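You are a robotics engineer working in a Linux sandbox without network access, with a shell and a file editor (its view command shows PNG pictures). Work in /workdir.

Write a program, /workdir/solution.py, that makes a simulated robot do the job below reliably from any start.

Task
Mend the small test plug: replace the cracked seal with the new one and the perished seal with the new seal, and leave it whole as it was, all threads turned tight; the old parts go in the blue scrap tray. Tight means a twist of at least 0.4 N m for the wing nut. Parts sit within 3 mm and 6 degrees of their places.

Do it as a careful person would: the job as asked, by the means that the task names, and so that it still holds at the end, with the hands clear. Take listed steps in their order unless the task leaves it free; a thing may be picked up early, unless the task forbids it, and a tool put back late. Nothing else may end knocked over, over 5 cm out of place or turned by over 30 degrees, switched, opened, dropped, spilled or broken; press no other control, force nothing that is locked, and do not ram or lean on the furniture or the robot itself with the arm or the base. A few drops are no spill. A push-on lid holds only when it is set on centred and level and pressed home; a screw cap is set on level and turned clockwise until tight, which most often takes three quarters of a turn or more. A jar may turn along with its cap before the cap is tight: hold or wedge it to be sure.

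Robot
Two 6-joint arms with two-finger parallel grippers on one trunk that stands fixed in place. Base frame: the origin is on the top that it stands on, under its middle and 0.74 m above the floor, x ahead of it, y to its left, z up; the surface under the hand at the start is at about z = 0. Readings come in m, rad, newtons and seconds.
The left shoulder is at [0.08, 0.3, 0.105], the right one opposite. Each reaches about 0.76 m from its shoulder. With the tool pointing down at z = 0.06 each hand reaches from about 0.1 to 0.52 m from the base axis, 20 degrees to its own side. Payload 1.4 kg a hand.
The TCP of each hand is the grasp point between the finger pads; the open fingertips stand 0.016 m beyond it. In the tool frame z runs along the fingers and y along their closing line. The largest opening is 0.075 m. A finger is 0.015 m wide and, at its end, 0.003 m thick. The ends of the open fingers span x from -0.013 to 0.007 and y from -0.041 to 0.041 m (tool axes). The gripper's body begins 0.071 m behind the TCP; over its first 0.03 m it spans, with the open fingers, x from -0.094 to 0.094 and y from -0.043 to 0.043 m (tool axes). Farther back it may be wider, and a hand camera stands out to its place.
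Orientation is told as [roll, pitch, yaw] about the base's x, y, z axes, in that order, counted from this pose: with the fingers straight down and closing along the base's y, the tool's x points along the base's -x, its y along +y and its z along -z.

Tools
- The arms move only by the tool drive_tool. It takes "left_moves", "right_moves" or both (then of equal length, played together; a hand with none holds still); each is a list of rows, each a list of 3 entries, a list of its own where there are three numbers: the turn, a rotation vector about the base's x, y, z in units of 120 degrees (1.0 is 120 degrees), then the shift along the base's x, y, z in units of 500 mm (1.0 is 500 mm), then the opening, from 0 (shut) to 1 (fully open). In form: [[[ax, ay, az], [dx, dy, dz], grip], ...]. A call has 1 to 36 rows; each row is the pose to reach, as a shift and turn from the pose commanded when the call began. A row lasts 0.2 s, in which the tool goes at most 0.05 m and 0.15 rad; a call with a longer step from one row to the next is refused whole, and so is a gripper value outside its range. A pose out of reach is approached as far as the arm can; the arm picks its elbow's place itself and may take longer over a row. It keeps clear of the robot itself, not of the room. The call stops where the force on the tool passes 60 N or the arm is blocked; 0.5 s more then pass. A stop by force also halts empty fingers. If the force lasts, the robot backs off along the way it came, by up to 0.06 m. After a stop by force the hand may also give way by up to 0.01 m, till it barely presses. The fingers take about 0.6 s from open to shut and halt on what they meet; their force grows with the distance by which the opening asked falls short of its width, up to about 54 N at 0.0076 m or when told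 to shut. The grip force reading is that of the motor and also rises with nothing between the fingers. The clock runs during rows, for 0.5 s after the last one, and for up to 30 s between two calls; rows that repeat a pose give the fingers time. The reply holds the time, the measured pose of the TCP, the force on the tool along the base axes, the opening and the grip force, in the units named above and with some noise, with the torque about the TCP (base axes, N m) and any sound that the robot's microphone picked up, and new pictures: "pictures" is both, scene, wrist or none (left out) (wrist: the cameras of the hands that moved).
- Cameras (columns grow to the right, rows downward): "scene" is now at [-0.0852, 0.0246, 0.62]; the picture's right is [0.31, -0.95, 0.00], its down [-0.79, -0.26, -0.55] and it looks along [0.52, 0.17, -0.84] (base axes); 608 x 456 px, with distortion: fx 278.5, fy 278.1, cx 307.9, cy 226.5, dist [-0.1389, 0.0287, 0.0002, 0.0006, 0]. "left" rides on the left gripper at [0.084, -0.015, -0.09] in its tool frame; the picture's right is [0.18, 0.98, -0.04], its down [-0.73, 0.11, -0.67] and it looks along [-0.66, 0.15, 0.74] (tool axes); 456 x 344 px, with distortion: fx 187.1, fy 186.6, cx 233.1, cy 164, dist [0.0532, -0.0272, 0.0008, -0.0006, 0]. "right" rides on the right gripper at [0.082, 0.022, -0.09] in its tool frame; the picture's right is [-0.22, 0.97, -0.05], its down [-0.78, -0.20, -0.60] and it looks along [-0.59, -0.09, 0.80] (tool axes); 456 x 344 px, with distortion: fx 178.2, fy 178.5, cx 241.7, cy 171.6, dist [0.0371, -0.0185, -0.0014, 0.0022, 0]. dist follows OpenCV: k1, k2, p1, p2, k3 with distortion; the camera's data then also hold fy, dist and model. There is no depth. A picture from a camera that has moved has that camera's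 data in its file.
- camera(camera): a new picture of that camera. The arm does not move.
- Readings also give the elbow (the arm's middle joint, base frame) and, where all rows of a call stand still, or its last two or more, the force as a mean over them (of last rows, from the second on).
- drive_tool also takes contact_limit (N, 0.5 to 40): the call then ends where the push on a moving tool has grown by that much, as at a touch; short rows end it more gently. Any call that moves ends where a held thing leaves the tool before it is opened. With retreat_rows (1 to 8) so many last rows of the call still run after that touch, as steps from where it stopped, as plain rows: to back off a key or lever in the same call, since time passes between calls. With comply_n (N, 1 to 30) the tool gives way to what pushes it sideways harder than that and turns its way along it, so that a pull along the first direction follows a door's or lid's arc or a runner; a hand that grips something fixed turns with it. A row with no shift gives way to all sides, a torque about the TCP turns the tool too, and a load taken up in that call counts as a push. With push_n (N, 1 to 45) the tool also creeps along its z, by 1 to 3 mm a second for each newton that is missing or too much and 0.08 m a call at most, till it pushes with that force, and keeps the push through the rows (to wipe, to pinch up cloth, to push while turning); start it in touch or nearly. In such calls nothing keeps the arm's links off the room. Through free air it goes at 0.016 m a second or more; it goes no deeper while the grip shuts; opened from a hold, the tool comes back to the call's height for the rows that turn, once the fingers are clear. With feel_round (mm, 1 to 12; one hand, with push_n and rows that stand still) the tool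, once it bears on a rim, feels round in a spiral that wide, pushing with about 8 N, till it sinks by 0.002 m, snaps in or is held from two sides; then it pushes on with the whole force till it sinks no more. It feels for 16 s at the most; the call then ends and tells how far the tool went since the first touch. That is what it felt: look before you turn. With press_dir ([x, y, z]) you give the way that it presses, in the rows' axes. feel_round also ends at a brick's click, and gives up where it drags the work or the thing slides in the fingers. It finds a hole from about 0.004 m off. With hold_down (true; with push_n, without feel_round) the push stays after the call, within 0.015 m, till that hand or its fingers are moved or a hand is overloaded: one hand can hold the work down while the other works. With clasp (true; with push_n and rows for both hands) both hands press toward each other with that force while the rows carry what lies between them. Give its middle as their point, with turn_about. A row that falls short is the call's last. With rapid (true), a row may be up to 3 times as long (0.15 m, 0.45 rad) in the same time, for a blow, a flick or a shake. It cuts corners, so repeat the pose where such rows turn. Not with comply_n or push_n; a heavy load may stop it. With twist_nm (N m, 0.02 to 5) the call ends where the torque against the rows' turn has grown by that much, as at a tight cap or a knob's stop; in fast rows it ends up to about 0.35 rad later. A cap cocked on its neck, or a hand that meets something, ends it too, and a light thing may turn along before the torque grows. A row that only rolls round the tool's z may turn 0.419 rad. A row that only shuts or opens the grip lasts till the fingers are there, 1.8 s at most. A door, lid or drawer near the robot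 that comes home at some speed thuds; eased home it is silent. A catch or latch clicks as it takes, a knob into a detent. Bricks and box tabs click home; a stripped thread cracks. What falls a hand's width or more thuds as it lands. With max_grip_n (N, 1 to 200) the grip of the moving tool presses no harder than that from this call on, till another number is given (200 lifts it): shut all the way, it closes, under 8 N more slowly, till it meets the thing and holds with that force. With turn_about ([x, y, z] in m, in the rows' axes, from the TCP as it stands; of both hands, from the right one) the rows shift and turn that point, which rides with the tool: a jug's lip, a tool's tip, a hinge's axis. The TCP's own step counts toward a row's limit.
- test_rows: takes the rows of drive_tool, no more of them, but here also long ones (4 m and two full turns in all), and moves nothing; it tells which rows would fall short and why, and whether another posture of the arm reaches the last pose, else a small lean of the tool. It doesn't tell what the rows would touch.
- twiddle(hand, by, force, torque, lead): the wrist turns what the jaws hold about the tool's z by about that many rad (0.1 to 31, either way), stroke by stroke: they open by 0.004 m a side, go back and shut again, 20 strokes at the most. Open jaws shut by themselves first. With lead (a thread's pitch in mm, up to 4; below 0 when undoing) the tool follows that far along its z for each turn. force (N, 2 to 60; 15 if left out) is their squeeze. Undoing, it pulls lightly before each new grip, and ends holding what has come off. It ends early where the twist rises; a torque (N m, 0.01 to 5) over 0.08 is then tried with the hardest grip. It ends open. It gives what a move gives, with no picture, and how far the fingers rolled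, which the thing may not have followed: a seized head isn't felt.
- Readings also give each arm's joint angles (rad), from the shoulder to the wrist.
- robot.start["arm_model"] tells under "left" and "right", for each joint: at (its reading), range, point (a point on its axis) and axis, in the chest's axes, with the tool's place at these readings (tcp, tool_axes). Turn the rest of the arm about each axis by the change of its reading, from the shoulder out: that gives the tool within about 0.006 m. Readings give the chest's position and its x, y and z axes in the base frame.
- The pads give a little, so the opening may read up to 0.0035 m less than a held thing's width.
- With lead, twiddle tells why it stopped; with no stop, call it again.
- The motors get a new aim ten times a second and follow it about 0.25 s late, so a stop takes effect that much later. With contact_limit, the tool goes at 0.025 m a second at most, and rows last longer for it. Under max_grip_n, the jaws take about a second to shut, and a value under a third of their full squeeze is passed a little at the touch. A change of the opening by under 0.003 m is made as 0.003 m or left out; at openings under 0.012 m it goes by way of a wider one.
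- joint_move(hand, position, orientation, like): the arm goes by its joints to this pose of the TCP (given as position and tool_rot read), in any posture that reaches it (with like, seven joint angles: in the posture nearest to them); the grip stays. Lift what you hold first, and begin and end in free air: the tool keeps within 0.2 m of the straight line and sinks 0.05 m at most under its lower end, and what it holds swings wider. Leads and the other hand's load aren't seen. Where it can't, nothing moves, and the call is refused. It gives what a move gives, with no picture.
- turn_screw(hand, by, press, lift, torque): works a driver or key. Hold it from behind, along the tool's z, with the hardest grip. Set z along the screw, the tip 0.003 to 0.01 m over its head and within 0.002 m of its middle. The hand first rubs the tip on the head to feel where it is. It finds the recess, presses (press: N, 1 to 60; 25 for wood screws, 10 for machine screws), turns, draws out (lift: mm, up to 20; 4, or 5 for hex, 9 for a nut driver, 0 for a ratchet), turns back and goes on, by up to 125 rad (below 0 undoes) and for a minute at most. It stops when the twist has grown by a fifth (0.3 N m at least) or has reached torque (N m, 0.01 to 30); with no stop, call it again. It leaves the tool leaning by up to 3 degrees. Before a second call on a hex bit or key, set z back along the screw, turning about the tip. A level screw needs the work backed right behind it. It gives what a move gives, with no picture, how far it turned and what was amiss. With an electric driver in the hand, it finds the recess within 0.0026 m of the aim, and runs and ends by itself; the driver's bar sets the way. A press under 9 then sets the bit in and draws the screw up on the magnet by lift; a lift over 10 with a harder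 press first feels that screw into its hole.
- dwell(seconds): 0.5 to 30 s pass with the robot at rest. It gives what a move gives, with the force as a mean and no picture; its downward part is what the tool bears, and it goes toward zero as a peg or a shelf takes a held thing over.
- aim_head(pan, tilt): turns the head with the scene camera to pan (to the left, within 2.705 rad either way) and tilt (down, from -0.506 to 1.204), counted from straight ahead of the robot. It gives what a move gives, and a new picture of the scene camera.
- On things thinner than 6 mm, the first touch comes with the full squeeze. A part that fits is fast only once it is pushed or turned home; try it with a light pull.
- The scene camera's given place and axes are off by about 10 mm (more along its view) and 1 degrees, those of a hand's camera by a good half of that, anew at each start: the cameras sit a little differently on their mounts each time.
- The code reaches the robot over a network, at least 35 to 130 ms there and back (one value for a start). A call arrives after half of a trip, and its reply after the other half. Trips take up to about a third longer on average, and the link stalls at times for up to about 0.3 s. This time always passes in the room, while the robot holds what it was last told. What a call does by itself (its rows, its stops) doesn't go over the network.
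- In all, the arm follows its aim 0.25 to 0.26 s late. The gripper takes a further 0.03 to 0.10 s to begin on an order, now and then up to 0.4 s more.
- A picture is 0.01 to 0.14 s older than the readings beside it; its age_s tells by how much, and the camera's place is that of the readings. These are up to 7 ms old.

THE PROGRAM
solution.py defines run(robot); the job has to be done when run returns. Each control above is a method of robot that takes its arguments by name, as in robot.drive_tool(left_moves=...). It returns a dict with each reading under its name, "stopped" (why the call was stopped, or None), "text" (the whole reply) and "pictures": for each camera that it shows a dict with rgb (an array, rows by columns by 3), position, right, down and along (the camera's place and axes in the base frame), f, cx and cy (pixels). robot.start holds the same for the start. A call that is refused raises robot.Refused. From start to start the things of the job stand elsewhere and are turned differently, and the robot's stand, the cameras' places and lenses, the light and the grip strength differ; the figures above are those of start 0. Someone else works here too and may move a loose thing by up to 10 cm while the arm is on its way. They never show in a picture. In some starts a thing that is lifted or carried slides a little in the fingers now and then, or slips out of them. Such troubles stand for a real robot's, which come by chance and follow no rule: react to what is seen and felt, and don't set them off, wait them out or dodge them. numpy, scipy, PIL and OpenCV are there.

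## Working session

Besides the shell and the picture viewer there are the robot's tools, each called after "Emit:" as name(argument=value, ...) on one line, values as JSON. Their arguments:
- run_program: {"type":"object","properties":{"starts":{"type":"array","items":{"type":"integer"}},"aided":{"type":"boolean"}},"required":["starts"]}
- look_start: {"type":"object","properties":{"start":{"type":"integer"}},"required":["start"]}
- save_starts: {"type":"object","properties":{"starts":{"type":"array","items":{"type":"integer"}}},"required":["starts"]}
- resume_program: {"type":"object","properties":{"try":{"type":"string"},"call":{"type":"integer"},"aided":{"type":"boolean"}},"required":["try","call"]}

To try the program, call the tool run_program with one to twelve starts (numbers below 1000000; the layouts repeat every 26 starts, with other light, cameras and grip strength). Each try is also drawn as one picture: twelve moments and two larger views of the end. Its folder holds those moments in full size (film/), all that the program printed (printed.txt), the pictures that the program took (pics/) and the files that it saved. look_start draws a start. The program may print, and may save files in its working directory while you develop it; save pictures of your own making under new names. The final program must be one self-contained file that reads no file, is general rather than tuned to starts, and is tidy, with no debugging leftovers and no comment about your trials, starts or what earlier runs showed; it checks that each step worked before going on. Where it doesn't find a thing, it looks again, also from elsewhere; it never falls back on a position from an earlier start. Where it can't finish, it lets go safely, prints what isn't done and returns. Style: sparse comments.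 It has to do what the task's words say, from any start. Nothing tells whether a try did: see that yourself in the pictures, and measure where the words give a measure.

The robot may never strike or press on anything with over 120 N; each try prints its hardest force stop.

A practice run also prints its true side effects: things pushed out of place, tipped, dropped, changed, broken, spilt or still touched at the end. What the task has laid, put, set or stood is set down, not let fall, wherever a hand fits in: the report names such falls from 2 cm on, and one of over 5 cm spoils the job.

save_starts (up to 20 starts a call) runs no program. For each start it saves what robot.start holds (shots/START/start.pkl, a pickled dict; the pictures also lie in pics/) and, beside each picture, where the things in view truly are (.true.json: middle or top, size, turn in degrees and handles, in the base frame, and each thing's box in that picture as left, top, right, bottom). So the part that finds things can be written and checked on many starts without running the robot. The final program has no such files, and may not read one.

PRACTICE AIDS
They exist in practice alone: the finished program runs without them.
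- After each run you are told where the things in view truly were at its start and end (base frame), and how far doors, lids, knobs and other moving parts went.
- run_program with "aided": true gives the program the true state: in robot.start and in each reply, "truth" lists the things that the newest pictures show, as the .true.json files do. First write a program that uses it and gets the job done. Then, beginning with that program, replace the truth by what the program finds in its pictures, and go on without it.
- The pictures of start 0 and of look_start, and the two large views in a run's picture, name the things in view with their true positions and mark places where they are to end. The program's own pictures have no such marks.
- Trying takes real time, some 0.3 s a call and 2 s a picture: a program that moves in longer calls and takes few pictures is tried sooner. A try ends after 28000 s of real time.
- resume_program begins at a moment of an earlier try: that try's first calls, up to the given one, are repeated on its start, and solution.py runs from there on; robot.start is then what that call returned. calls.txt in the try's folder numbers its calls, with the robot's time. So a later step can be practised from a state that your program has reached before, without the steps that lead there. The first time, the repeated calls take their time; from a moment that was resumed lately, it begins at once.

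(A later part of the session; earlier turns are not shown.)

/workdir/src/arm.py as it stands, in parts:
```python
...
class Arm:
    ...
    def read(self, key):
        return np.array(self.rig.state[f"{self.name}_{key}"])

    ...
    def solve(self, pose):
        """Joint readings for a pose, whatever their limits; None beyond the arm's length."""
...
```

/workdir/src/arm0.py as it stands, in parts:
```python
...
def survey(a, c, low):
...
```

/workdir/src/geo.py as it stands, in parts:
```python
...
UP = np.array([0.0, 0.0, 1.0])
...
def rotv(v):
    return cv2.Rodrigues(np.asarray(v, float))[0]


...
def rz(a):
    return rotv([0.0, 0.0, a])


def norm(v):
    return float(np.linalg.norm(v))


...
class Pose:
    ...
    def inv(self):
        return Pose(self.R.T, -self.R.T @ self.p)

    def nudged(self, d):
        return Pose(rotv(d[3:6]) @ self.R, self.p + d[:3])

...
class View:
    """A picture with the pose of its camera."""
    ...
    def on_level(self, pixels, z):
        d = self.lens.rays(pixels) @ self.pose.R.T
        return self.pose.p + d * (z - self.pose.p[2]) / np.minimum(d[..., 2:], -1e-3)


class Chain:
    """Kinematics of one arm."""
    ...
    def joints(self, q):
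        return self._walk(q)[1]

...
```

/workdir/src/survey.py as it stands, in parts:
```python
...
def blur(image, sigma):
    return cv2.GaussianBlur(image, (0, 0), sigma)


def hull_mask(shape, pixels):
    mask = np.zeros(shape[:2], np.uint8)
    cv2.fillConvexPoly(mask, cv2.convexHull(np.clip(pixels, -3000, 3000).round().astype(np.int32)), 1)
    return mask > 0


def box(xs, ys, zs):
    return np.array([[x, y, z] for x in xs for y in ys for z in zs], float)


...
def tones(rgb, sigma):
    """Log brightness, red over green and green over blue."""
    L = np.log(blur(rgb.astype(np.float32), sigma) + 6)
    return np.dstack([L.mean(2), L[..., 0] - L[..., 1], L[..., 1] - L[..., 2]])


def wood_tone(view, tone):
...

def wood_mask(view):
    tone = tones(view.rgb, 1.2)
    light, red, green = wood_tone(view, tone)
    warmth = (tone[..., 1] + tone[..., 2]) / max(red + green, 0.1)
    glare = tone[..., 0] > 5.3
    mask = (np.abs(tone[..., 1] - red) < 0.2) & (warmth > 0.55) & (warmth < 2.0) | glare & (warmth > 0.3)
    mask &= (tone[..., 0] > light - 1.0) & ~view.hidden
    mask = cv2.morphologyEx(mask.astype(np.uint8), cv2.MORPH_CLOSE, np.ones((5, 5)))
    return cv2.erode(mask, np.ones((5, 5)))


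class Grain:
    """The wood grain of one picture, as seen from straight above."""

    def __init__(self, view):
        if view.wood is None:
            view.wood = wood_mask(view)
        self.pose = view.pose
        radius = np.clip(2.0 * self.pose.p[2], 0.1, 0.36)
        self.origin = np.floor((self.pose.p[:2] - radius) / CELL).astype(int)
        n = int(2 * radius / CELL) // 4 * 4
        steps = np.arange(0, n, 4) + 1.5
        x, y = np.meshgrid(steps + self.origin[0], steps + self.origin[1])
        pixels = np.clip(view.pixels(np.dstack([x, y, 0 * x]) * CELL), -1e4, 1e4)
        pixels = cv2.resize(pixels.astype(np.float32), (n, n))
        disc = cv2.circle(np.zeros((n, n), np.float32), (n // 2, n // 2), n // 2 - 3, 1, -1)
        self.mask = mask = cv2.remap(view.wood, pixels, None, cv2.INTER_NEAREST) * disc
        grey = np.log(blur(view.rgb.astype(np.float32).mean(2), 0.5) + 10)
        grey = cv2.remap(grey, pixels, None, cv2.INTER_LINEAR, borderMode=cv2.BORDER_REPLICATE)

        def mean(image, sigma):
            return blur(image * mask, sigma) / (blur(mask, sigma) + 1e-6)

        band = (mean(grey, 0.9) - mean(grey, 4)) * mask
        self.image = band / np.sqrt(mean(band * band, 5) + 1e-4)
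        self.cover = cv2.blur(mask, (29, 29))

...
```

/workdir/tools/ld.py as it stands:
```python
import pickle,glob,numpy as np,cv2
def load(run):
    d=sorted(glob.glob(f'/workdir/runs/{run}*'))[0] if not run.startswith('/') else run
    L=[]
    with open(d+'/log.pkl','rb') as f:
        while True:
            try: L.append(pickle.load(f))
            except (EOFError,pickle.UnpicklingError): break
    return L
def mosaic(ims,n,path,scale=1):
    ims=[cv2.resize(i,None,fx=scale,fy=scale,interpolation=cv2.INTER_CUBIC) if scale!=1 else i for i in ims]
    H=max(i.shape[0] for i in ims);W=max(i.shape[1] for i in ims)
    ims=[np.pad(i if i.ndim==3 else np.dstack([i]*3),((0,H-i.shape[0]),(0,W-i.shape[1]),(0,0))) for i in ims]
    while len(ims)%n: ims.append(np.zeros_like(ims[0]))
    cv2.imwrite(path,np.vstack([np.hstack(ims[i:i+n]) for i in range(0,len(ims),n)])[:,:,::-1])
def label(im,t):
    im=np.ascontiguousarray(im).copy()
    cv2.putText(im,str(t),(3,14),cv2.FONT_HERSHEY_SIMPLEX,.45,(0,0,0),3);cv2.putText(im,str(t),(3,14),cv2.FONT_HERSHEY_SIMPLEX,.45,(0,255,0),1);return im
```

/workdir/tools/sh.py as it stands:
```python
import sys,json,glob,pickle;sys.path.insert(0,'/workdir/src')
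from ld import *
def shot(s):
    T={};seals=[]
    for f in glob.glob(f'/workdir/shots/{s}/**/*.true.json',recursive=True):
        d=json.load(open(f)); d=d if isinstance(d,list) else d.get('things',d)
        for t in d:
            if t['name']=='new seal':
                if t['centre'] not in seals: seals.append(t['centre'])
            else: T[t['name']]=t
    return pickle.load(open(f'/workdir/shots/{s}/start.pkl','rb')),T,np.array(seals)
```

```bash
cd /workdir && head -9 runs/009_start0/trace.txt | tr '\n' ' '; echo; grep -E '^-?0[. ].* [jx.]{8}$' runs/009_start0/trace.txt | paste - - - - - - -; tail -1 runs/009_start0/trace.txt; cd tools; python3 - <<'E'
from ld import *
ims=[]
for s in (0,8,20,23):
    L=load(f'009_start{s}');ims.append([l[2]['pictures']['scene']['rgb'] for l in L if l[0]=='aim_head'][0])
mosaic(ims,2,'../view/a.png')
print({l[2]['text'][:110] for l in load('009_start0') if l[0]=='test_rows' and 'body' not in l[2]['text']})
E
```

```text
[ 0.01 -0.19  1.73  1.5   1.57  0.  ] [[0.06 0.3  0.  ]  [0.06 0.3  0.06]  [0.08 0.3  0.1 ]  [0.03 0.3  0.36]  [0.27 0.3  0.43]  [0.32 0.3  0.36]  [0.28 0.3  0.32]  [0.25 0.3  0.19]] [ 0.01 -0.2   1.74  1.5   1.57 -0.  ] [[ 0.06 -0.3   0.  ] 
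-0.4 0 xxx.....	-0.4 0.8 ........	-0.4 1.57 xxx.....	-0.4 2 xxxx....	-0.4 -0.8 xxx.....	-0.4 -1.57 xxxx....	-0.4 -2 xxxxxx..
-0.2 0 xxxx....	-0.2 0.8 x.......	-0.2 1.57 xxx.....	-0.2 2 xxxx....	-0.2 -0.8 xxx.....	-0.2 -1.57 xxxx....	-0.2 -2 xxxxxx..
0 0 xxxxx...	0 0.8 xx......	0 1.57 xxx.....	0 2 xxxx....	0 -0.8 xxx.....	0 -1.57 xxx.....	0 -2 xxxx....
0.25 0 xxxxxxx.	0.25 0.8 xxx.....	0.25 1.57 xxx.....	0.25 2 xxxx....	0.25 -0.8 xxx.....	0.25 -1.57 xxx.....	0.25 -2 jjjjj...
every row is in reach
{'every row is in reach'}
```

View /workdir/view/a.png

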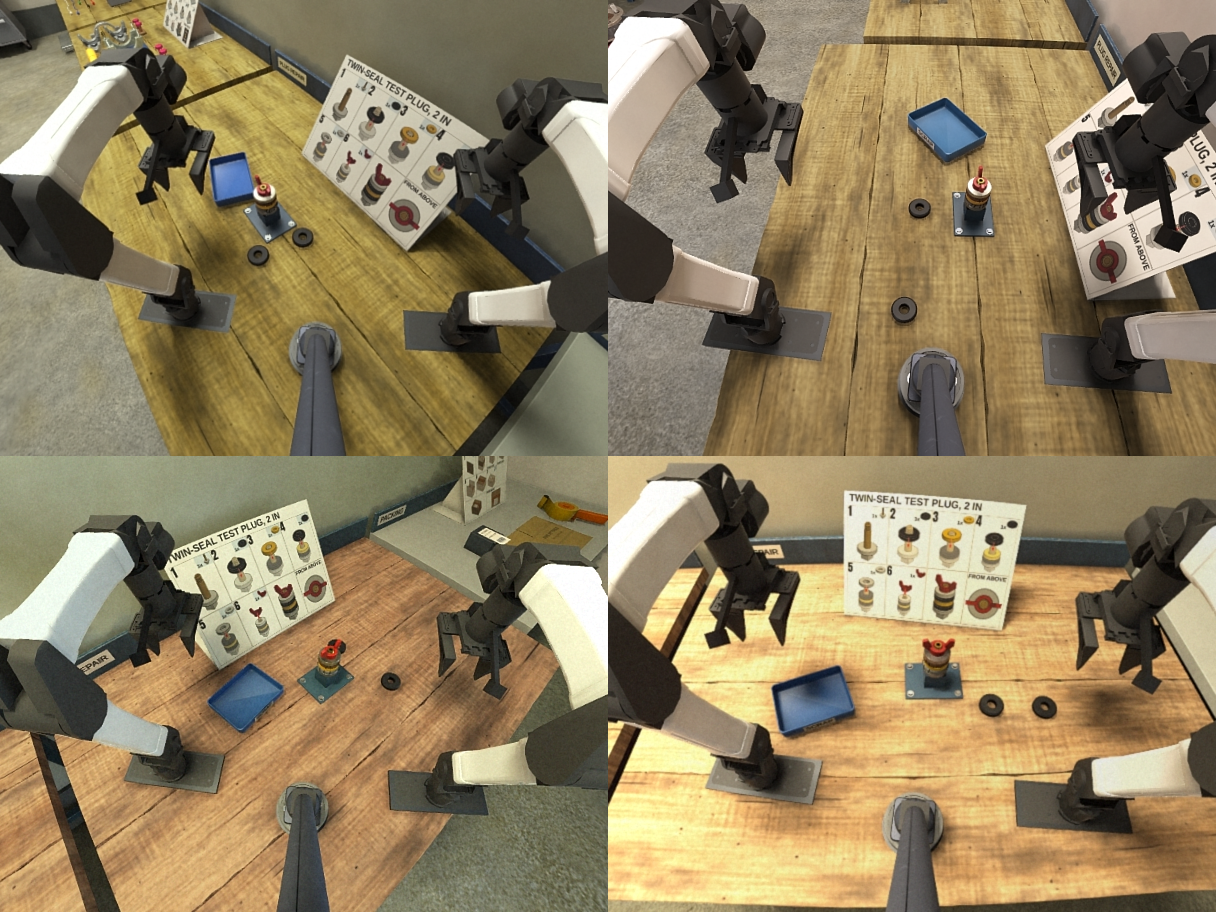

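```bash
cd /workdir && cat > src/sight.py <<'E'
from survey import *


STEM = 0.123        # all sizes of the plug scale with the measured height of its stem
HOLE = 0.0098
WING = np.array([[0.0145, 0.0015], [0.0288, 0.0175], [0.0283, 0.0305], [0.021, 0.0317], [0.0112, 0.012]])


def circle(radius, z=0.0, n=24):
    a = np.arange(n) * 2 * np.pi / n
    return np.c_[radius * np.cos(a), radius * np.sin(a), np.full(n, z)]


def disc(radius):
    return cv2.getStructuringElement(cv2.MORPH_ELLIPSE, (2 * int(radius) + 1,) * 2)


NUT = [np.vstack([circle(0.015), circle(0.015, 0.0128)])] + [
    np.array([[side * r, y, z] for r, z in WING for y in (-0.003, 0.003)]) for side in (-1, 1)]


def square(centre, half, cell):
    steps = np.arange(-half, half + cell / 2, cell)
    x, y = np.meshgrid(steps, steps)
    return np.dstack([x, y, 0 * x]) + centre


def sample(image, pixels):
    grid = np.clip(pixels, -1e4, 1e4).astype(np.float32)
    values = cv2.remap(image.astype(np.float32, copy=False), grid if grid.ndim == 3 else grid[None], None,
                       cv2.INTER_LINEAR)
    return values if grid.ndim == 3 else values[0]


def climb(score, x, steps, rounds=4):
    x, steps = np.array(x, float), np.array(steps, float)
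    best = score(x)
    for _ in range(rounds):
        for _ in range(12):
            before = best
            for step in np.diag(steps)[steps > 0]:
                for trial in (x + step, x - step):
                    value = score(trial)
                    if value > best:
                        x, best = trial, value
                        break
            if best == before:
                break
        steps = steps / 2
    return x, best


def peaks(image, radius, count):
    rows, columns = np.nonzero((image == cv2.dilate(image, disc(radius))) & (image > 0))
    order = np.argsort(-image[rows, columns])[:count]
    return list(zip(rows[order], columns[order]))


def meet(rays):
    """The point nearest to most of the rays, and its distance from each."""
    across = np.array([np.eye(3) - np.outer(d, d) / (d @ d) for _, d in rays])
    origins, weights = np.array([p for p, _ in rays]), np.ones(len(rays))
    for scale in (0.01, 0.005, 0.002, 0.001, 0.001):
        point = np.linalg.solve(np.einsum("n,nij->ij", weights, across),
                                np.einsum("n,nij,nj->i", weights, across, origins))
        misses = np.linalg.norm(np.einsum("nij,nj->ni", across, point - origins), axis=1)
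        weights = 1 / (1 + (misses / scale) ** 2)
    return point, misses


def redness(view):
    tone = tones(view.rgb, 0.6)
    return np.clip((tone[..., 1] - 0.5 * np.maximum(tone[..., 2], 0) - 0.45) / 0.15, -1, 1) * ~view.hidden


def red_things(view, z):
    """Places at height z of red patches about as large as the nut."""
    mask = cv2.morphologyEx((redness(view) > 0).astype(np.uint8), cv2.MORPH_CLOSE, disc(3))
    _, _, stats, middles = cv2.connectedComponentsWithStats(mask)
    places = view.on_level(middles, z)
    areas = stats[:, 4] * (view.pose.inv()(places)[:, 2] / view.lens.f[0]) ** 2
    return [place for place, area in zip(places[1:], areas[1:]) if 1e-4 < area < 4e-3 and norm(place) < 0.8]


def spot_plug(view):
    """Rough place of the plug: a red nut high above a dark, bluish plate that lies on the wood."""
    tone, wood = tones(view.rgb, 0.8), wood_mask(view)
    light, red, green = wood_tone(view, tone)
    plate = (tone[..., 1] + tone[..., 2] < min(0.12, red + green - 0.45)) & (tone[..., 0] < light + 0.1) & ~view.hidden
    best, found = 0.15, None
    for top in red_things(view, STEM):
        foot = top * [1, 1, 0]
        score = (sample(plate, view.pixels(foot + circle(0.04))).mean()
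                 * sample(wood, view.pixels(foot + circle(0.105))).mean())
        if score > best:
            best, found = score, top
    return found


class Silhouette:
    def __init__(self, view, evidence, centre, radius):
        corners = view.pixels(centre + box(*[(-radius, radius)] * 3))
        self.view, self.origin = view, np.clip(corners.min(0), 0, view.lens.size - 2).astype(int)
        end = np.clip(corners.max(0), self.origin + 2, view.lens.size).astype(int)
        patch = evidence[self.origin[1]:end[1], self.origin[0]:end[0]]
        self.evidence = cv2.resize(patch.astype(np.float32), None, fx=2, fy=2)

    def match(self, solids):
        """Evidence inside the outline of convex solids, and the area of that outline."""
        mask = np.zeros(self.evidence.shape, np.uint8)
        for solid in solids:
            pixels = (self.view.pixels(solid) - self.origin) * 2 + 0.5
            cv2.fillConvexPoly(mask, cv2.convexHull(np.clip(pixels * 16, -1e5, 1e5).astype(np.int32)), 1, 8, 4)
        return np.array([(self.evidence * mask).sum(), mask.sum() + 1.0])


def fit_nut(views, guess, scale, steps, any_turn=True):
    """Pose of the nut's foot, moved from the guess along those of its own axes that have a step, and its fit."""
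    outlines = [Silhouette(view, redness(view), guess(UP * 0.015), 0.04 + 3 * max(steps[:3])) for view in views]

    def posed(x):
        return guess @ Pose(rotv([x[3], x[4], 0.0]) @ rz(x[5]), x[:3])

    def match(x):
        solids = [posed(x)(solid * scale) for solid in NUT]
        return sum(outline.match(solids) for outline in outlines)

    turns = np.arange(-1.5, 1.6, 0.2) if any_turn else [0.0]
    start = max((np.r_[np.zeros(5), turn] for turn in turns), key=lambda x: match(x)[0])
    x, score = climb(lambda x: match(x)[0], start, steps, 5)
    return posed(x), score / match(x)[1]


def find_bore(view, top, half):
    """The dark bore in the bright end of the stem, taken to lie at the height of top."""
    cell, scale = 0.0004, top[2] / STEM
    grid = square(top, half + 20 * cell, cell)
    image = sample(np.log(view.rgb[..., :2].mean(2) + 25), view.pixels(grid))
    r = np.linalg.norm(square(np.zeros(3), 17 * cell, cell), axis=2) / scale
    bore, rim = r < 0.0032, (r > 0.004) & (r < 0.0062)
    contrast = cv2.filter2D(image, -1, (rim / rim.sum() - bore / bore.sum()).astype(np.float32))[20:-20, 20:-20]
    return grid[20:-20, 20:-20].reshape(-1, 3)[contrast.argmax()], float(contrast.max())


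class Rings:
    """Finds rings of any colour in one picture by their edges. A ring's pose is that of its foot."""

    def __init__(self, view):
        self.view = view
        self.light = np.log(blur(view.rgb.astype(np.float32), 0.7) + 20)
        self.open = cv2.erode((~view.hidden).astype(np.float32), disc(1), borderValue=0)
        self.slopes = [cv2.Sobel(self.light, -1, *order, scale=0.125) for order in ((1, 0), (0, 1))]

    def score(self, pose, radius, height, scale):
        eye = pose.inv()(self.view.pose.p)
        rim, hole, foot = circle(radius, height, 48), circle(HOLE * scale, height), circle(radius, 0.0, 48)
        points = np.vstack([rim, hole, foot])
        facing = np.clip((foot @ eye / radius - radius) / (0.2 * norm(eye)), 0, 1)
        weights = np.r_[1 - 0.5 * facing, np.ones(len(hole)), 0.7 * facing]
        pixels = self.view.pixels(pose(points))
        along = self.view.pixels(pose(points + 0.02 * np.cross(UP, points))) - pixels
        along /= np.linalg.norm(along, axis=1, keepdims=True) + 1e-9
        du, dv = (sample(slope, pixels) for slope in self.slopes)
        edge = np.linalg.norm(du * along[:, 1:] - dv * along[:, :1], axis=1)
        clutter = np.linalg.norm(du * along[:, :1] + dv * along[:, 1:], axis=1)
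        seen = sample(self.open, pixels)
        return float(np.average(seen * edge / (edge + clutter + 0.07) + (1 - seen) * 0.3, weights=weights))

    def fit(self, guess, size, steps):
        def posed(x):
            return guess @ Pose().nudged(x)

        x, score = climb(lambda x: self.score(posed(x), *size), np.zeros(6), steps)
        return posed(x), score

    def search(self, centre, half, size, count=8):
        """Level rings round a place, the clearest first."""
        radius, height, scale = size
        cell = 0.0015 if half < 0.25 else 0.002
        grid = square(centre + UP * height, half + 0.035, cell)
        pixels = self.view.pixels(grid)
        image = blur(sample(self.light, pixels), 0.7)
        dx, dy = (cv2.Sobel(image, -1, *order, scale=0.125) for order in ((1, 0), (0, 1)))
        weight = cv2.erode(sample(self.open, pixels), disc(3)) / ((dx * dx + dy * dy).sum(2) + 0.004)
        x, y, _ = square(np.zeros(3), 0.03, cell).transpose(2, 0, 1)
        r, angle = np.hypot(x, y), 2 * np.arctan2(y, x)
        kernel = np.exp(-((r - radius) / 0.002) ** 2) + np.exp(-((r - HOLE * scale) / 0.002) ** 2)
        votes = (cv2.filter2D((dx * dx - dy * dy).sum(2) * weight, -1, kernel * np.cos(angle))
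                 + cv2.filter2D(2 * (dx * dy).sum(2) * weight, -1, kernel * np.sin(angle)))
        votes[np.linalg.norm((grid - centre)[..., :2], np.inf, 2) > half] = 0
        found = [self.fit(Pose(p=grid[peak] - UP * height), size, [0.002, 0.002, 0, 0, 0, 0])
                 for peak in peaks(votes, 0.008 / cell, count)]
        found.sort(key=lambda ring: -ring[1])
        return [ring for i, ring in enumerate(found) if all(norm(ring[0].p - o.p) > 0.03 for o, _ in found[:i])]

    def colours(self, pose, radius, height):
        """Tones of a ring's top face and of what lies round it."""
        tone = tones(self.view.rgb, 0.5)
        face = np.vstack([circle(share * radius, height) for share in (0.58, 0.7, 0.82)])
        result = []
        for points in (face, circle(1.7 * radius, n=36)):
            pixels = self.view.pixels(pose(points))
            seen = sample(self.open, pixels) > 0.9
            result.append(np.median(sample(tone, pixels)[seen], 0) if seen.any() else np.zeros(3))
        return result
E
cat > src/scene.py <<'E'
from sight import *


class Bench:
    """A map of the bench: where wood was seen, where tall things stand, and the tray."""

    CELL = 0.004
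    GRID = square(np.array([0.2, 0.0, 0.0]), 0.7, CELL)[:, 100:]

    def __init__(self):
        self.wood = np.zeros(self.GRID.shape[:2], bool)
        self.room = np.zeros(self.wood.shape, np.float32)
        self.from_tall = np.ones(self.wood.shape, np.float32)
        self.plug = self.tray = self.tray_room = None
        self.from_tray = np.ones(self.wood.shape, np.float32)

    def at(self, layer, points):
        cells = np.round((np.asarray(points) - self.GRID[0, 0]) / self.CELL).astype(int)
        return layer[np.clip(cells[..., 1], 0, layer.shape[0] - 1), np.clip(cells[..., 0], 0, layer.shape[1] - 1)]

    def depth(self, mask):
        return cv2.distanceTransform(mask.astype(np.uint8), cv2.DIST_L2, 5) * self.CELL

    def plan(self, view, mask, z=0.0):
        return sample(mask, view.pixels(self.GRID + UP * z)) > 0.5

    def near(self, point, distance):
        return np.linalg.norm(self.GRID[..., :2] - point[:2], axis=2) < distance

    def note_wood(self, view):
        wood = self.plan(view, wood_mask(view)) & self.near(view.pose.p, 1.6 * view.pose.p[2])
        self.wood |= cv2.morphologyEx(wood.astype(np.uint8), cv2.MORPH_CLOSE, disc(2)) > 0
        self.room = self.depth(self.wood)

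    def note_tall(self, view):
        """Large patches that are neither wood, plug nor tray count as tall."""
        seen = self.plan(view, ~view.hidden)
        other = ~self.plan(view, cv2.dilate(wood_mask(view), disc(2))) & (self.from_tray > 0.02)
        behind = view.on_level(view.pixels(self.plug), 0.0)
        other &= ~self.near(self.plug, 0.085) & ~self.near(behind, 0.04)
        other = other[tuple(ndimage.distance_transform_edt(~seen, return_distances=False, return_indices=True))]
        other = cv2.morphologyEx(other.astype(np.uint8), cv2.MORPH_CLOSE, disc(2))
        tall = (cv2.dilate(cv2.erode(other, disc(13)), disc(17)) & other) > 0
        self.from_tall = self.depth(~tall) - self.depth(tall)

    def note_tray(self, view):
        """Looks for the tray; if it is in view, keeps its place and the room on its floor."""
        tone = tones(view.rgb, 1.0)
        _, red, green = wood_tone(view, tone)
        blue = (tone[..., 1] + tone[..., 2] < 0.25 * (red + green) - 0.42) & ~view.hidden
        blue = cv2.morphologyEx(blue.astype(np.uint8), cv2.MORPH_OPEN, disc(1))
        count, labels, stats, _ = cv2.connectedComponentsWithStats(blue)
        reach = self.near(np.array([0.06, 0.3]), 0.75) | self.near(np.array([0.06, -0.3]), 0.75)
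        best = None
        for label in np.nonzero(stats[1:, 4] > 250)[0] + 1:
            floor = self.plan(view, labels == label, 0.004) & ~self.near(self.plug, 0.08)
            outline = hull_mask(blue.shape, np.argwhere(labels == label)[:, ::-1])
            inside = self.plan(view, outline, 0.004) & self.plan(view, outline, 0.029) & ~self.near(self.plug, 0.08)
            width, area = self.depth(inside).max(), inside.sum() * self.CELL ** 2
            if width < 0.033 or area > 0.032 or floor[inside].mean() < 0.55 or reach[inside].mean() < 0.9:
                continue
            if best is None or width > best[0]:
                best = width, inside, floor
        if best is None:
            return False
        _, inside, floor = best
        self.tray, self.from_tray = self.GRID[inside].mean(0), self.depth(~inside) - self.depth(inside)
        self.tray_room = self.depth(inside & (cv2.morphologyEx(floor.astype(np.uint8), cv2.MORPH_CLOSE, disc(3)) > 0))
        return True


def robot_mask(view, arms):
    """Where the mast and the arms are in a picture of the scene camera."""
    ball = np.vstack([circle(1.0, n=8), circle(0.7, 0.7, 8), circle(0.7, -0.7, 8)])
    limbs = [(np.zeros(3), np.array([-0.1, 0.0, 0.45]), 0.04)]
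    for links in arms:
        limbs += [(a, b, 0.045) for a, b in zip(links[:-2], links[1:-1])]
        limbs.append((links[-2], (links[-2] + 2 * links[-1]) / 3, 0.07))
    return np.any([hull_mask(view.rgb.shape, view.pixels(np.vstack([a + r * ball, b + r * ball])))
                   for a, b, r in limbs], 0)
E
cd tools && cat > t1.py <<'E'
from sh import *
from scene import *
import time
np.set_printoptions(precision=2,suppress=True,linewidth=200)
ims=[]
for s in range(40):
    st,T,seals=shot(s);v=View(st['pictures']['scene'])
    arms=[]
    for h in('left','right'):
        c=Chain(st['arm_model'][h],[0,0,.105]);arms.append(np.vstack([np.r_[c.foot,0],c.joints(np.array(st[h+'_joint angles'])[c.use]),st[h+'_position']]))
    v.hidden=robot_mask(v,arms);t0=time.time()
    B=Bench();B.plug=p=spot_plug(v)
    if p is None: print(s,'NO PLUG');continue
    ok=B.note_tray(v);B.note_wood(v);B.note_tall(v)
    R=Rings(v);out=[]
    for pose,sc in R.search(np.array([.3,0,0]),.5,(.025,.0125,1.),16):
        if sc<.33: continue
        f,w=R.colours(pose,.025,.0125);d=np.linalg.norm(seals[:,:2]-pose.p[:2],axis=1).min()
        if f[0]-w[0]<-.5 or d<.04: out.append('%s%.2f/%.1f/%.1f'%('*' if d<.04 else '',sc,f[0]-w[0],w[1]+w[2]))
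    print(s,((p-T['wing nut']['centre'])[:2]*1e3).round(),((B.tray-T['blue scrap tray']['centre'])[:2]*1e3).round() if ok else 'no tray',*out)
    im=sample(v.rgb,v.pixels(B.GRID));im[B.from_tall<0]=im[B.from_tall<0]*.5+[120,0,0];im[B.room>.05]=im[B.room>.05]*.7+[0,70,0];im[B.from_tray<0]=[0,255,255]
    ims.append(label(im.clip(0,255).astype(np.uint8).transpose(1,0,2)[::-1,::-1],s))
print(time.time()-t0);mosaic(ims[:36],6,'../view/a.png',.8)
E
python3 t1.py
```

```text
0 [10.  8.] [4. 0.] *0.73/-0.4/0.8 *0.69/-0.4/0.8 0.59/-0.6/0.2 0.55/-1.4/0.2 0.54/-0.6/0.2 0.53/-1.4/0.2 0.51/-1.2/0.1 0.50/-1.0/0.0 0.40/-1.1/0.1
1 [17.  2.] [22. 16.] *0.73/-1.1/0.7 *0.69/-0.8/0.7 0.60/-0.7/0.4 0.58/-1.4/0.2 0.57/-1.2/0.2 0.47/-0.6/0.2 0.43/-0.6/0.3
2 [ 3. -1.] no tray *0.73/-0.7/0.9 *0.66/-0.6/0.9 0.58/-1.5/0.4 0.58/-0.7/0.5 0.56/-0.9/0.4 0.55/-0.8/0.4 0.54/-0.8/0.4 0.52/-1.2/0.4 0.47/-0.7/0.4 0.44/-0.7/0.4
3 [17.  7.] [24.  2.] *0.76/-1.2/0.8 *0.75/-1.1/0.8 0.59/-1.5/0.3 0.54/-0.8/0.5 0.52/-0.8/0.8 0.52/-0.8/0.3 0.51/-1.4/0.4
4 [-33.   0.] [-15. -15.] *0.69/-1.0/0.7 0.57/-0.8/0.1 *0.55/-0.1/0.6 0.54/-0.7/0.2 0.53/-0.8/0.1 0.53/-1.1/0.1 0.49/-0.8/0.1 0.46/-0.7/0.3
5 [-33.   3.] no tray *0.70/-0.6/0.6 *0.67/-0.7/0.6 0.55/-1.5/0.2 0.53/-1.1/0.2 0.52/-1.0/0.2 0.51/-0.9/0.2 0.51/-0.8/0.2 0.50/-0.8/0.2 0.48/-0.8/0.2 0.47/-0.5/0.2
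6 [ -8. -13.] [-13.  -2.] *0.74/-0.4/0.7 *0.71/-0.8/0.7 0.55/-1.4/0.1 0.54/-1.0/0.1 0.53/-1.0/0.1 0.53/-0.7/0.2 0.49/-0.7/0.1 0.48/-0.7/0.1 0.42/-1.1/0.1
7 [-37.  24.] [-15.  19.] *0.66/-0.9/0.6 0.55/-1.5/0.3 0.54/-0.7/0.4 0.52/-1.1/0.6 0.51/-1.3/0.3 0.51/-0.7/0.6 0.50/-0.8/0.3 0.43/-0.8/-0.1
8 [-10. -10.] [ 14. -13.] *0.72/-0.3/0.6 *0.71/-0.5/0.6 0.53/-0.9/0.1 0.51/-1.0/0.2 0.50/-1.0/0.2 0.42/-1.0/0.2
9 [-20. -14.] no tray *0.73/-0.8/0.6 *0.71/-1.0/0.6 0.61/-0.6/0.2 0.60/-1.4/0.1 0.60/-1.0/0.2 0.59/-1.4/0.2 0.55/-1.3/0.2 0.55/-0.7/0.2 0.53/-0.9/0.2 0.52/-0.5/0.2 0.51/-0.9/0.3
10 [-1. 10.] [ -5. -14.] *0.72/-0.8/0.9 *0.69/-0.9/0.9 0.65/-1.4/0.3 0.63/-1.5/0.3 0.62/-0.9/0.3 0.60/-0.6/0.3 0.57/-1.4/0.3 0.56/-0.8/0.3 0.53/-1.2/0.3 0.51/-0.5/0.3 0.44/-0.5/0.4
11 [ -6. -15.] [-12. -21.] *0.71/-0.6/0.5 *0.71/-0.5/0.6 0.52/-0.8/0.0 0.50/-0.9/-0.1 0.49/-0.9/0.0 0.48/-1.2/0.0 0.48/-1.0/0.0 0.39/-1.3/0.0
12 [-13.  -6.] [  7. -10.] *0.75/-0.9/0.7 *0.74/-1.1/0.7 0.58/-1.5/0.2 0.54/-0.7/0.3 0.54/-0.9/0.7 0.52/-1.3/0.2 0.50/-0.8/0.2
13 [-4. 12.] [ 6. 13.] *0.76/-0.6/0.6 *0.68/-0.6/0.6 0.57/-1.5/0.1 0.55/-0.7/0.1 0.54/-0.9/0.1 0.48/-1.2/0.1 0.44/-0.6/-0.0
14 [-25.  -7.] no tray *0.71/-0.7/0.5 *0.71/-0.7/0.5 0.63/-0.7/0.2 0.61/-1.5/0.2 0.58/-0.7/0.3 0.55/-1.4/0.2 0.55/-0.7/0.2 0.55/-0.7/0.5 0.51/-1.3/0.2 0.50/-1.0/0.1 0.49/-1.0/0.2
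15 [17. 10.] [ -2. -44.] *0.66/-0.6/1.0 0.59/-0.5/0.0 *0.58/-0.7/0.8 0.55/-1.3/0.0 0.54/-1.2/0.0 0.53/-0.8/0.1 0.51/-0.9/0.1 0.50/-1.1/0.1 0.49/-1.0/0.4 0.48/-0.6/0.0
16 [-28.  -8.] [-15. -15.] *0.69/-0.7/0.7 *0.68/-1.0/0.6 0.56/-1.4/0.2 0.52/-1.1/0.2 0.51/-0.7/0.2 0.44/-0.6/0.1 0.44/-0.6/0.5 0.43/-0.5/0.2
17 [ 7. -2.] no tray *0.76/-0.6/0.7 *0.74/-0.7/0.7 0.56/-1.5/0.1 0.55/-0.7/0.2 0.53/-0.9/0.2 0.51/-1.0/0.2 0.50/-1.1/0.1 0.49/-0.9/0.1
18 [5. 6.] no tray *0.70/-0.7/0.5 *0.70/-0.7/0.5 0.53/-0.9/0.1 0.52/-1.4/0.1 0.50/-1.0/0.1 0.50/-1.0/0.1 0.49/-0.8/0.1
19 [-15.   8.] [-214. -740.] *0.75/-0.6/0.6 *0.72/-0.7/0.7 0.56/-0.6/0.6 0.45/-0.8/-0.0 0.44/-0.8/0.1 0.43/-0.8/0.6 0.42/-1.2/0.1 0.38/-0.5/0.2
20 [-25.   6.] [-21.  -4.] *0.70/-0.9/0.7 *0.58/-1.0/0.7 0.56/-1.4/0.2 0.53/-0.7/0.1 0.53/-0.5/0.2 0.51/-0.7/0.2 0.50/-0.8/0.2 0.50/-0.9/0.2 0.41/-1.2/0.2 0.41/-1.1/0.6
21 [-1.  2.] no tray *0.71/-0.6/0.5 *0.68/-1.2/0.5 0.56/-1.5/0.2 0.54/-1.4/0.2 0.51/-0.7/0.3 0.50/-0.9/-0.0 0.47/-1.2/0.2 0.37/-0.7/0.2
22 [-15.  -3.] [ 3. -3.] *0.70/-1.0/0.7 *0.63/-1.1/0.7 0.58/-0.8/0.2 0.57/-0.7/0.2 0.53/-1.2/0.1 0.46/-0.6/0.1
23 [-3.  3.] [-1.  6.] *0.73/-1.1/0.7 *0.73/-1.2/0.7 0.59/-0.7/0.4 0.58/-0.9/0.2 0.53/-1.2/0.2 0.52/-1.0/0.7 0.52/-0.6/0.2 0.49/-0.6/0.3 0.43/-0.6/0.5
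24 [-10. -17.] [-29. -43.] *0.74/-0.5/0.5 *0.73/-0.6/0.6 0.63/-0.6/0.0 0.59/-1.0/0.1 0.56/-1.3/0.0 0.56/-1.2/0.0 0.53/-1.0/0.0 0.52/-0.7/0.0 0.51/-0.7/0.3
25 [  4. -12.] no tray *0.70/-0.6/0.5 *0.67/-0.6/0.5 0.54/-1.0/0.2 0.53/-1.1/0.2 0.52/-0.7/0.2 0.46/-0.8/0.1 0.46/-1.3/0.1 0.44/-0.5/0.1
26 [11. 15.] [1. 6.] *0.71/-0.6/0.5 *0.70/-0.7/0.6 0.55/-0.6/0.2 0.50/-0.9/0.1 0.48/-1.2/0.1 0.44/-0.7/0.1 0.42/-0.9/-0.1
27 [-10.  -3.] [-13.   1.] *0.76/-1.2/0.7 *0.74/-0.8/0.7 0.60/-0.7/0.4 0.58/-1.5/0.3 0.54/-1.3/0.3 0.53/-1.0/0.7 0.46/-0.7/0.3 0.43/-0.6/0.3
28 [-19.  -7.] no tray *0.74/-0.5/0.9 *0.69/-0.4/0.9 0.61/-0.5/0.1 0.58/-1.3/0.2 0.56/-0.7/0.3 0.54/-1.3/0.2 0.53/-0.7/0.2 0.52/-0.8/0.2 0.49/-1.1/0.3 0.46/-0.6/0.2
29 [0. 8.] [12. -1.] *0.71/-1.1/0.7 *0.71/-1.2/0.7 0.58/-1.0/0.2 0.56/-0.7/0.3 0.52/-1.2/0.2 0.52/-0.7/0.7 0.50/-0.6/0.2 0.45/-0.6/0.2
30 [-37. -22.] [-18. -27.] *0.70/-1.0/0.7 0.54/-0.7/0.1 0.52/-1.4/0.2 0.52/-1.1/0.2 0.49/-0.6/0.3 0.47/-0.7/0.1 0.47/-0.7/0.4 0.41/-0.6/0.1 0.41/-1.0/0.1
31 [-7. -0.] no tray *0.71/-0.6/0.8 *0.71/-0.5/0.8 0.55/-1.5/0.2 0.52/-1.1/0.3 0.52/-1.0/0.3 0.50/-0.8/0.3 0.48/-0.7/0.2 0.45/-0.8/0.3
32 [ -6. -23.] [ -3. -31.] *0.71/-0.4/0.8 *0.70/-0.7/0.8 0.56/-1.4/0.1 0.55/-0.9/0.1 0.54/-1.1/0.1 0.52/-0.9/0.2 0.51/-0.9/0.2 0.50/-0.7/0.1
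33 [-9.  7.] [11.  2.] *0.67/-0.8/0.7 0.56/-1.5/0.1 0.53/-0.7/0.7 0.52/-0.8/0.1 0.52/-0.6/0.2 0.49/-1.1/0.1 *0.49/-1.0/0.7 0.44/-0.7/0.6
34 [39. -5.] [41. -7.] *0.73/-0.6/0.6 *0.71/-0.7/0.6 0.53/-0.9/0.2 0.52/-1.1/0.2 0.50/-0.6/0.1 0.46/-0.8/0.1 0.44/-1.0/0.2
35 [-23.  -4.] [-36. -22.] *0.67/-0.4/0.8 *0.65/-0.7/0.8 0.64/-0.7/0.1 0.59/-1.4/0.1 0.57/-1.5/0.1 0.55/-1.0/0.2 0.53/-0.8/0.1 0.53/-1.0/0.2 0.47/-0.5/0.3
36 [12.  2.] [17. -9.] *0.73/-1.0/0.7 *0.70/-1.1/0.7 0.63/-0.8/0.3 0.60/-0.9/0.2 0.56/-1.3/0.2 0.56/-0.7/0.2 0.48/-0.7/0.2 0.45/-0.6/0.3
37 [-31.   2.] [-30.   8.] *0.73/-0.7/0.8 *0.71/-0.9/0.8 0.52/-0.9/0.1 0.51/-1.5/0.1 0.49/-0.9/0.1 0.43/-0.6/0.1 0.42/-0.7/0.1
38 [-2.  1.] [0. 1.] *0.74/-0.7/1.1 *0.73/-1.0/1.1 0.56/-0.8/0.2 0.55/-0.7/1.0 0.54/-1.5/0.2 0.51/-0.6/0.3 0.49/-0.8/0.2 0.48/-0.8/0.2 0.43/-0.6/0.2
39 [-29. -10.] [-24. -23.] *0.70/-0.6/0.8 0.60/-1.5/0.2 0.60/-0.6/0.2 *0.56/-0.9/0.8 0.52/-1.1/0.2 0.52/-1.4/0.3 0.51/-0.7/0.3 0.50/-0.7/0.2 0.50/-0.7/0.2 0.48/-0.8/0.3
0.4531562328338623
```

View /workdir/view/a.png

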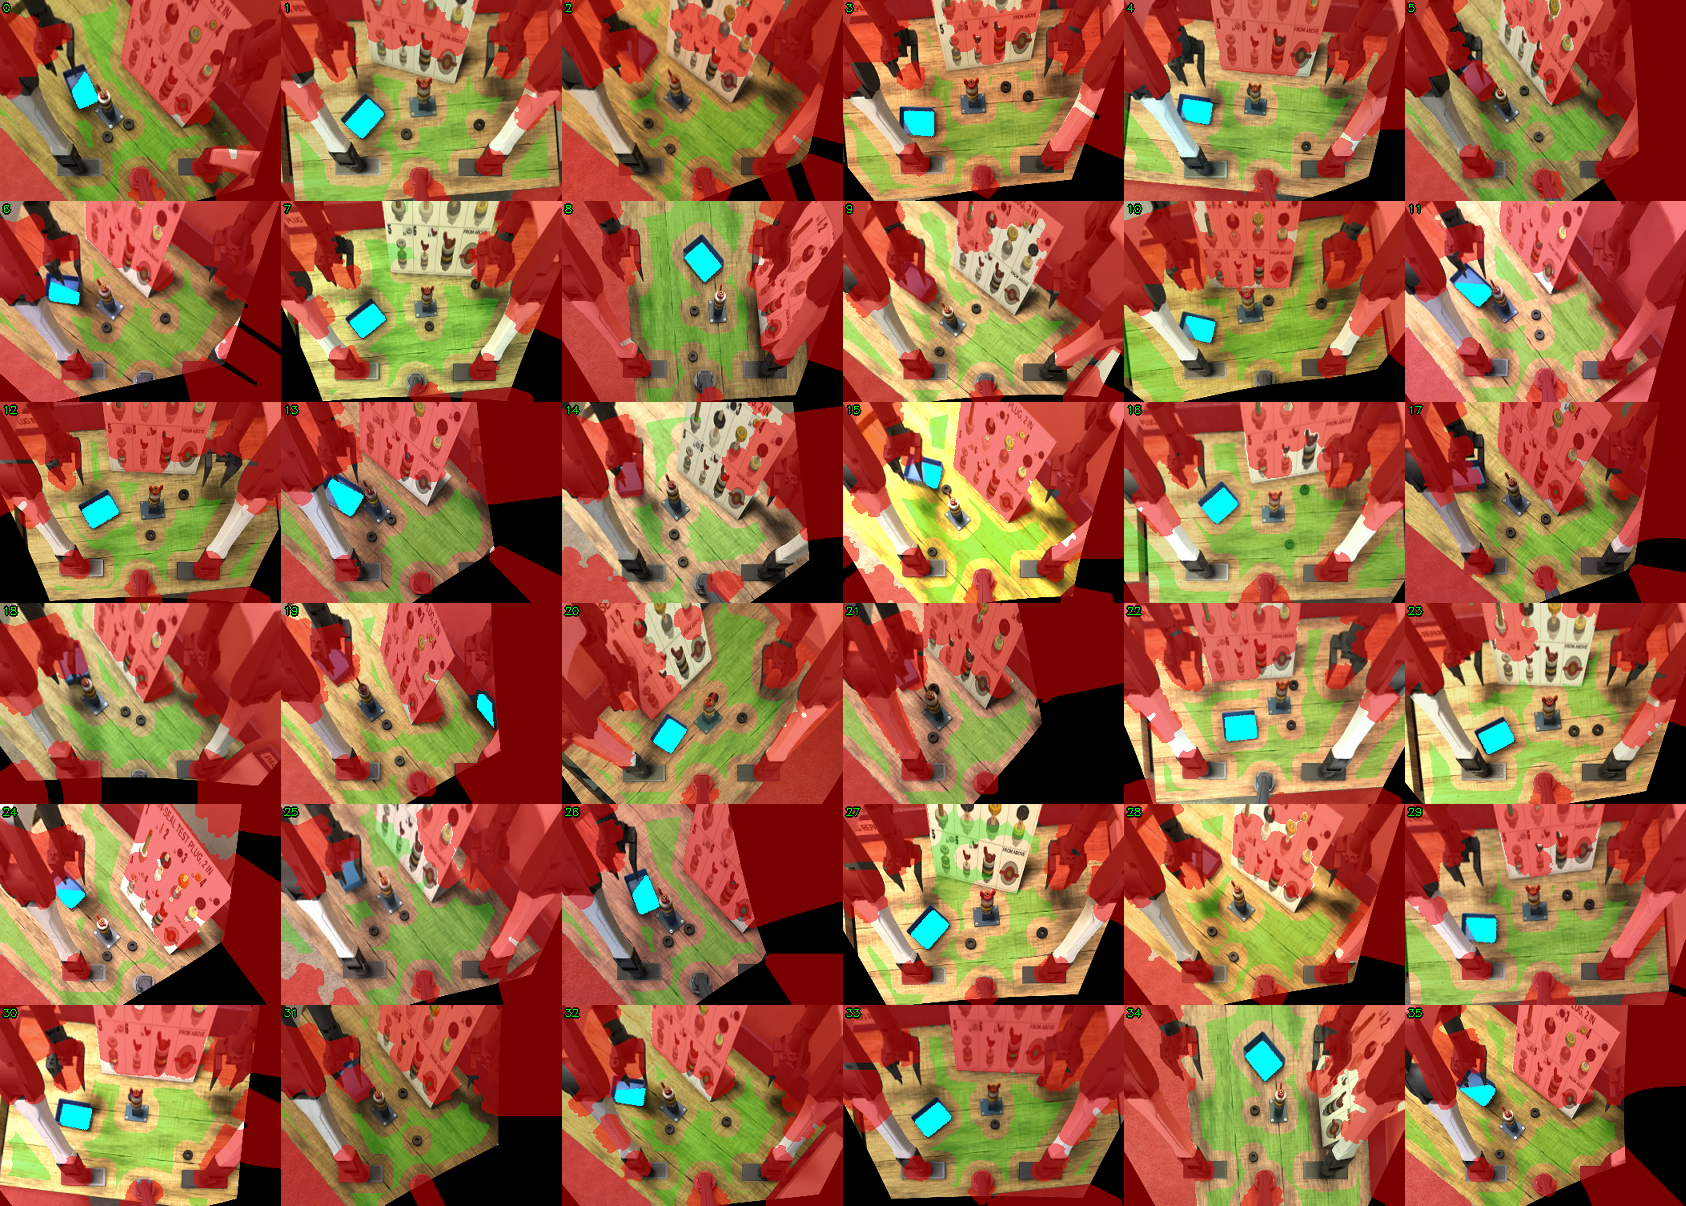

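```bash
cd /workdir && python3 - <<'E'
p='src/survey.py';s=open(p).read()
a=s.index('def wood_mask');b=s.index('class Grain')
s=s[:a]+'''def wood_mask(view):
    if view.wood is None:
        tone = tones(view.rgb, 1.2)
        light, red, green = wood_tone(view, tone)
        cooler = red + green - tone[..., 1] - tone[..., 2]
        glare = np.clip((blur(view.rgb[..., 0], 1.2) - 235.0) / 15, 0, 1)
        mask = (np.abs(tone[..., 1] - red * (1 - 0.5 * glare)) < 0.2) & (cooler > -0.6) & (tone[..., 0] > light - 1.1)
        mask &= (cooler < 0.08 + 0.14 * (red + green) + 0.7 * red * glare) & ~view.hidden
        mask = cv2.morphologyEx(mask.astype(np.uint8), cv2.MORPH_CLOSE, np.ones((5, 5)))
        view.wood = cv2.erode(mask, np.ones((5, 5)))
    return view.wood


'''+s[b:]
s=s.replace('''        if view.wood is None:
            view.wood = wood_mask(view)
        self.pose''','''        self.pose''').replace("cv2.remap(view.wood,","cv2.remap(wood_mask(view),")
open(p,'w').write(s)
p='src/scene.py';s=open(p).read()
s=s.replace('''            width, area = self.depth(inside).max(), inside.sum() * self.CELL ** 2
            if width < 0.033 or area > 0.032 or floor[inside].mean() < 0.55 or reach[inside].mean() < 0.9:
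                continue
            if best is None or width > best[0]:
''','''            width, area = self.depth(inside).max(), floor.sum() * self.CELL ** 2
            if width < 0.033 or area > 0.045 or floor[inside].mean() < 0.55 or reach[inside].mean() < 0.9:
                continue
            around = (np.abs(self.depth(~floor & ~inside) - 0.03) < 0.01) & seen
            if wood[around].sum() > 0.45 * around.sum() and (best is None or width > best[0]):
''').replace('''        best = None
        for label''','''        wood = self.plan(view, tone[..., 1] + tone[..., 2] > 0.6 * (red + green))
        seen, best = self.plan(view, ~view.hidden) & ~self.near(self.plug, 0.08), None
        for label''').replace("(a, b, 0.045) for a, b in zip(links[:-2], links[1:-1])]","(a, b, 0.05 + 0.06 * a[2]) for a, b in zip(links[:-2], links[1:-1])]")
open(p,'w').write(s)
p='tools/t1.py';s=open(p).read()
s=s.replace("if f[0]-w[0]<-.5 or d<.04: out.append","wd=sample(wood_mask(v),v.pixels(pose(circle(.045)))).mean()\n        if (sc>.55 and f[0]-w[0]<-.2 and wd>.4)!=(d<.045): out.append('w%.1f'%wd);out.append").replace("    print(s,((p-T['wing nut']['centre'])[:2]*1e3).round(),((B.tray-T['blue scrap tray']['centre'])[:2]*1e3).round() if ok else 'no tray',*out)","    print(s,round(norm((B.tray-T['blue scrap tray']['centre'])[:2])*1e3) if ok else '-',*out,end=' | ')").replace("mosaic(ims[:36],6,'../view/a.png',.8)","mosaic(ims,8,'../view/a.png',.55)")
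open(p,'w').write(s)
E
cd tools; python3 t1.py
```

```text
0 4 | 1 27 | 2 - | 3 26 | 4 24 w0.3 *0.55/-0.1/0.6 | 5 - | 6 28 | 7 24 | 8 18 | 9 - | 10 22 | 11 25 | 12 12 | 13 17 | 14 - | 15 44 w0.4 *0.58/-0.7/0.8 | 16 21 | 17 - w0.5 0.57/-0.4/0.7 | 18 - | 19 770 w0.5 0.56/-0.6/0.6 | 20 21 | 21 - | 22 4 | 23 6 | 24 53 | 25 - | 26 6 w0.4 0.38/0.2/0.5 | 27 13 | 28 - w0.7 0.57/-0.2/0.8 | 29 16 | 30 34 | 31 - | 32 31 | 33 11 w0.5 *0.49/-1.0/0.7 | 34 41 | 35 45 | 36 24 | 37 35 | 38 1 | 39 37 | 0.5107169151306152
```

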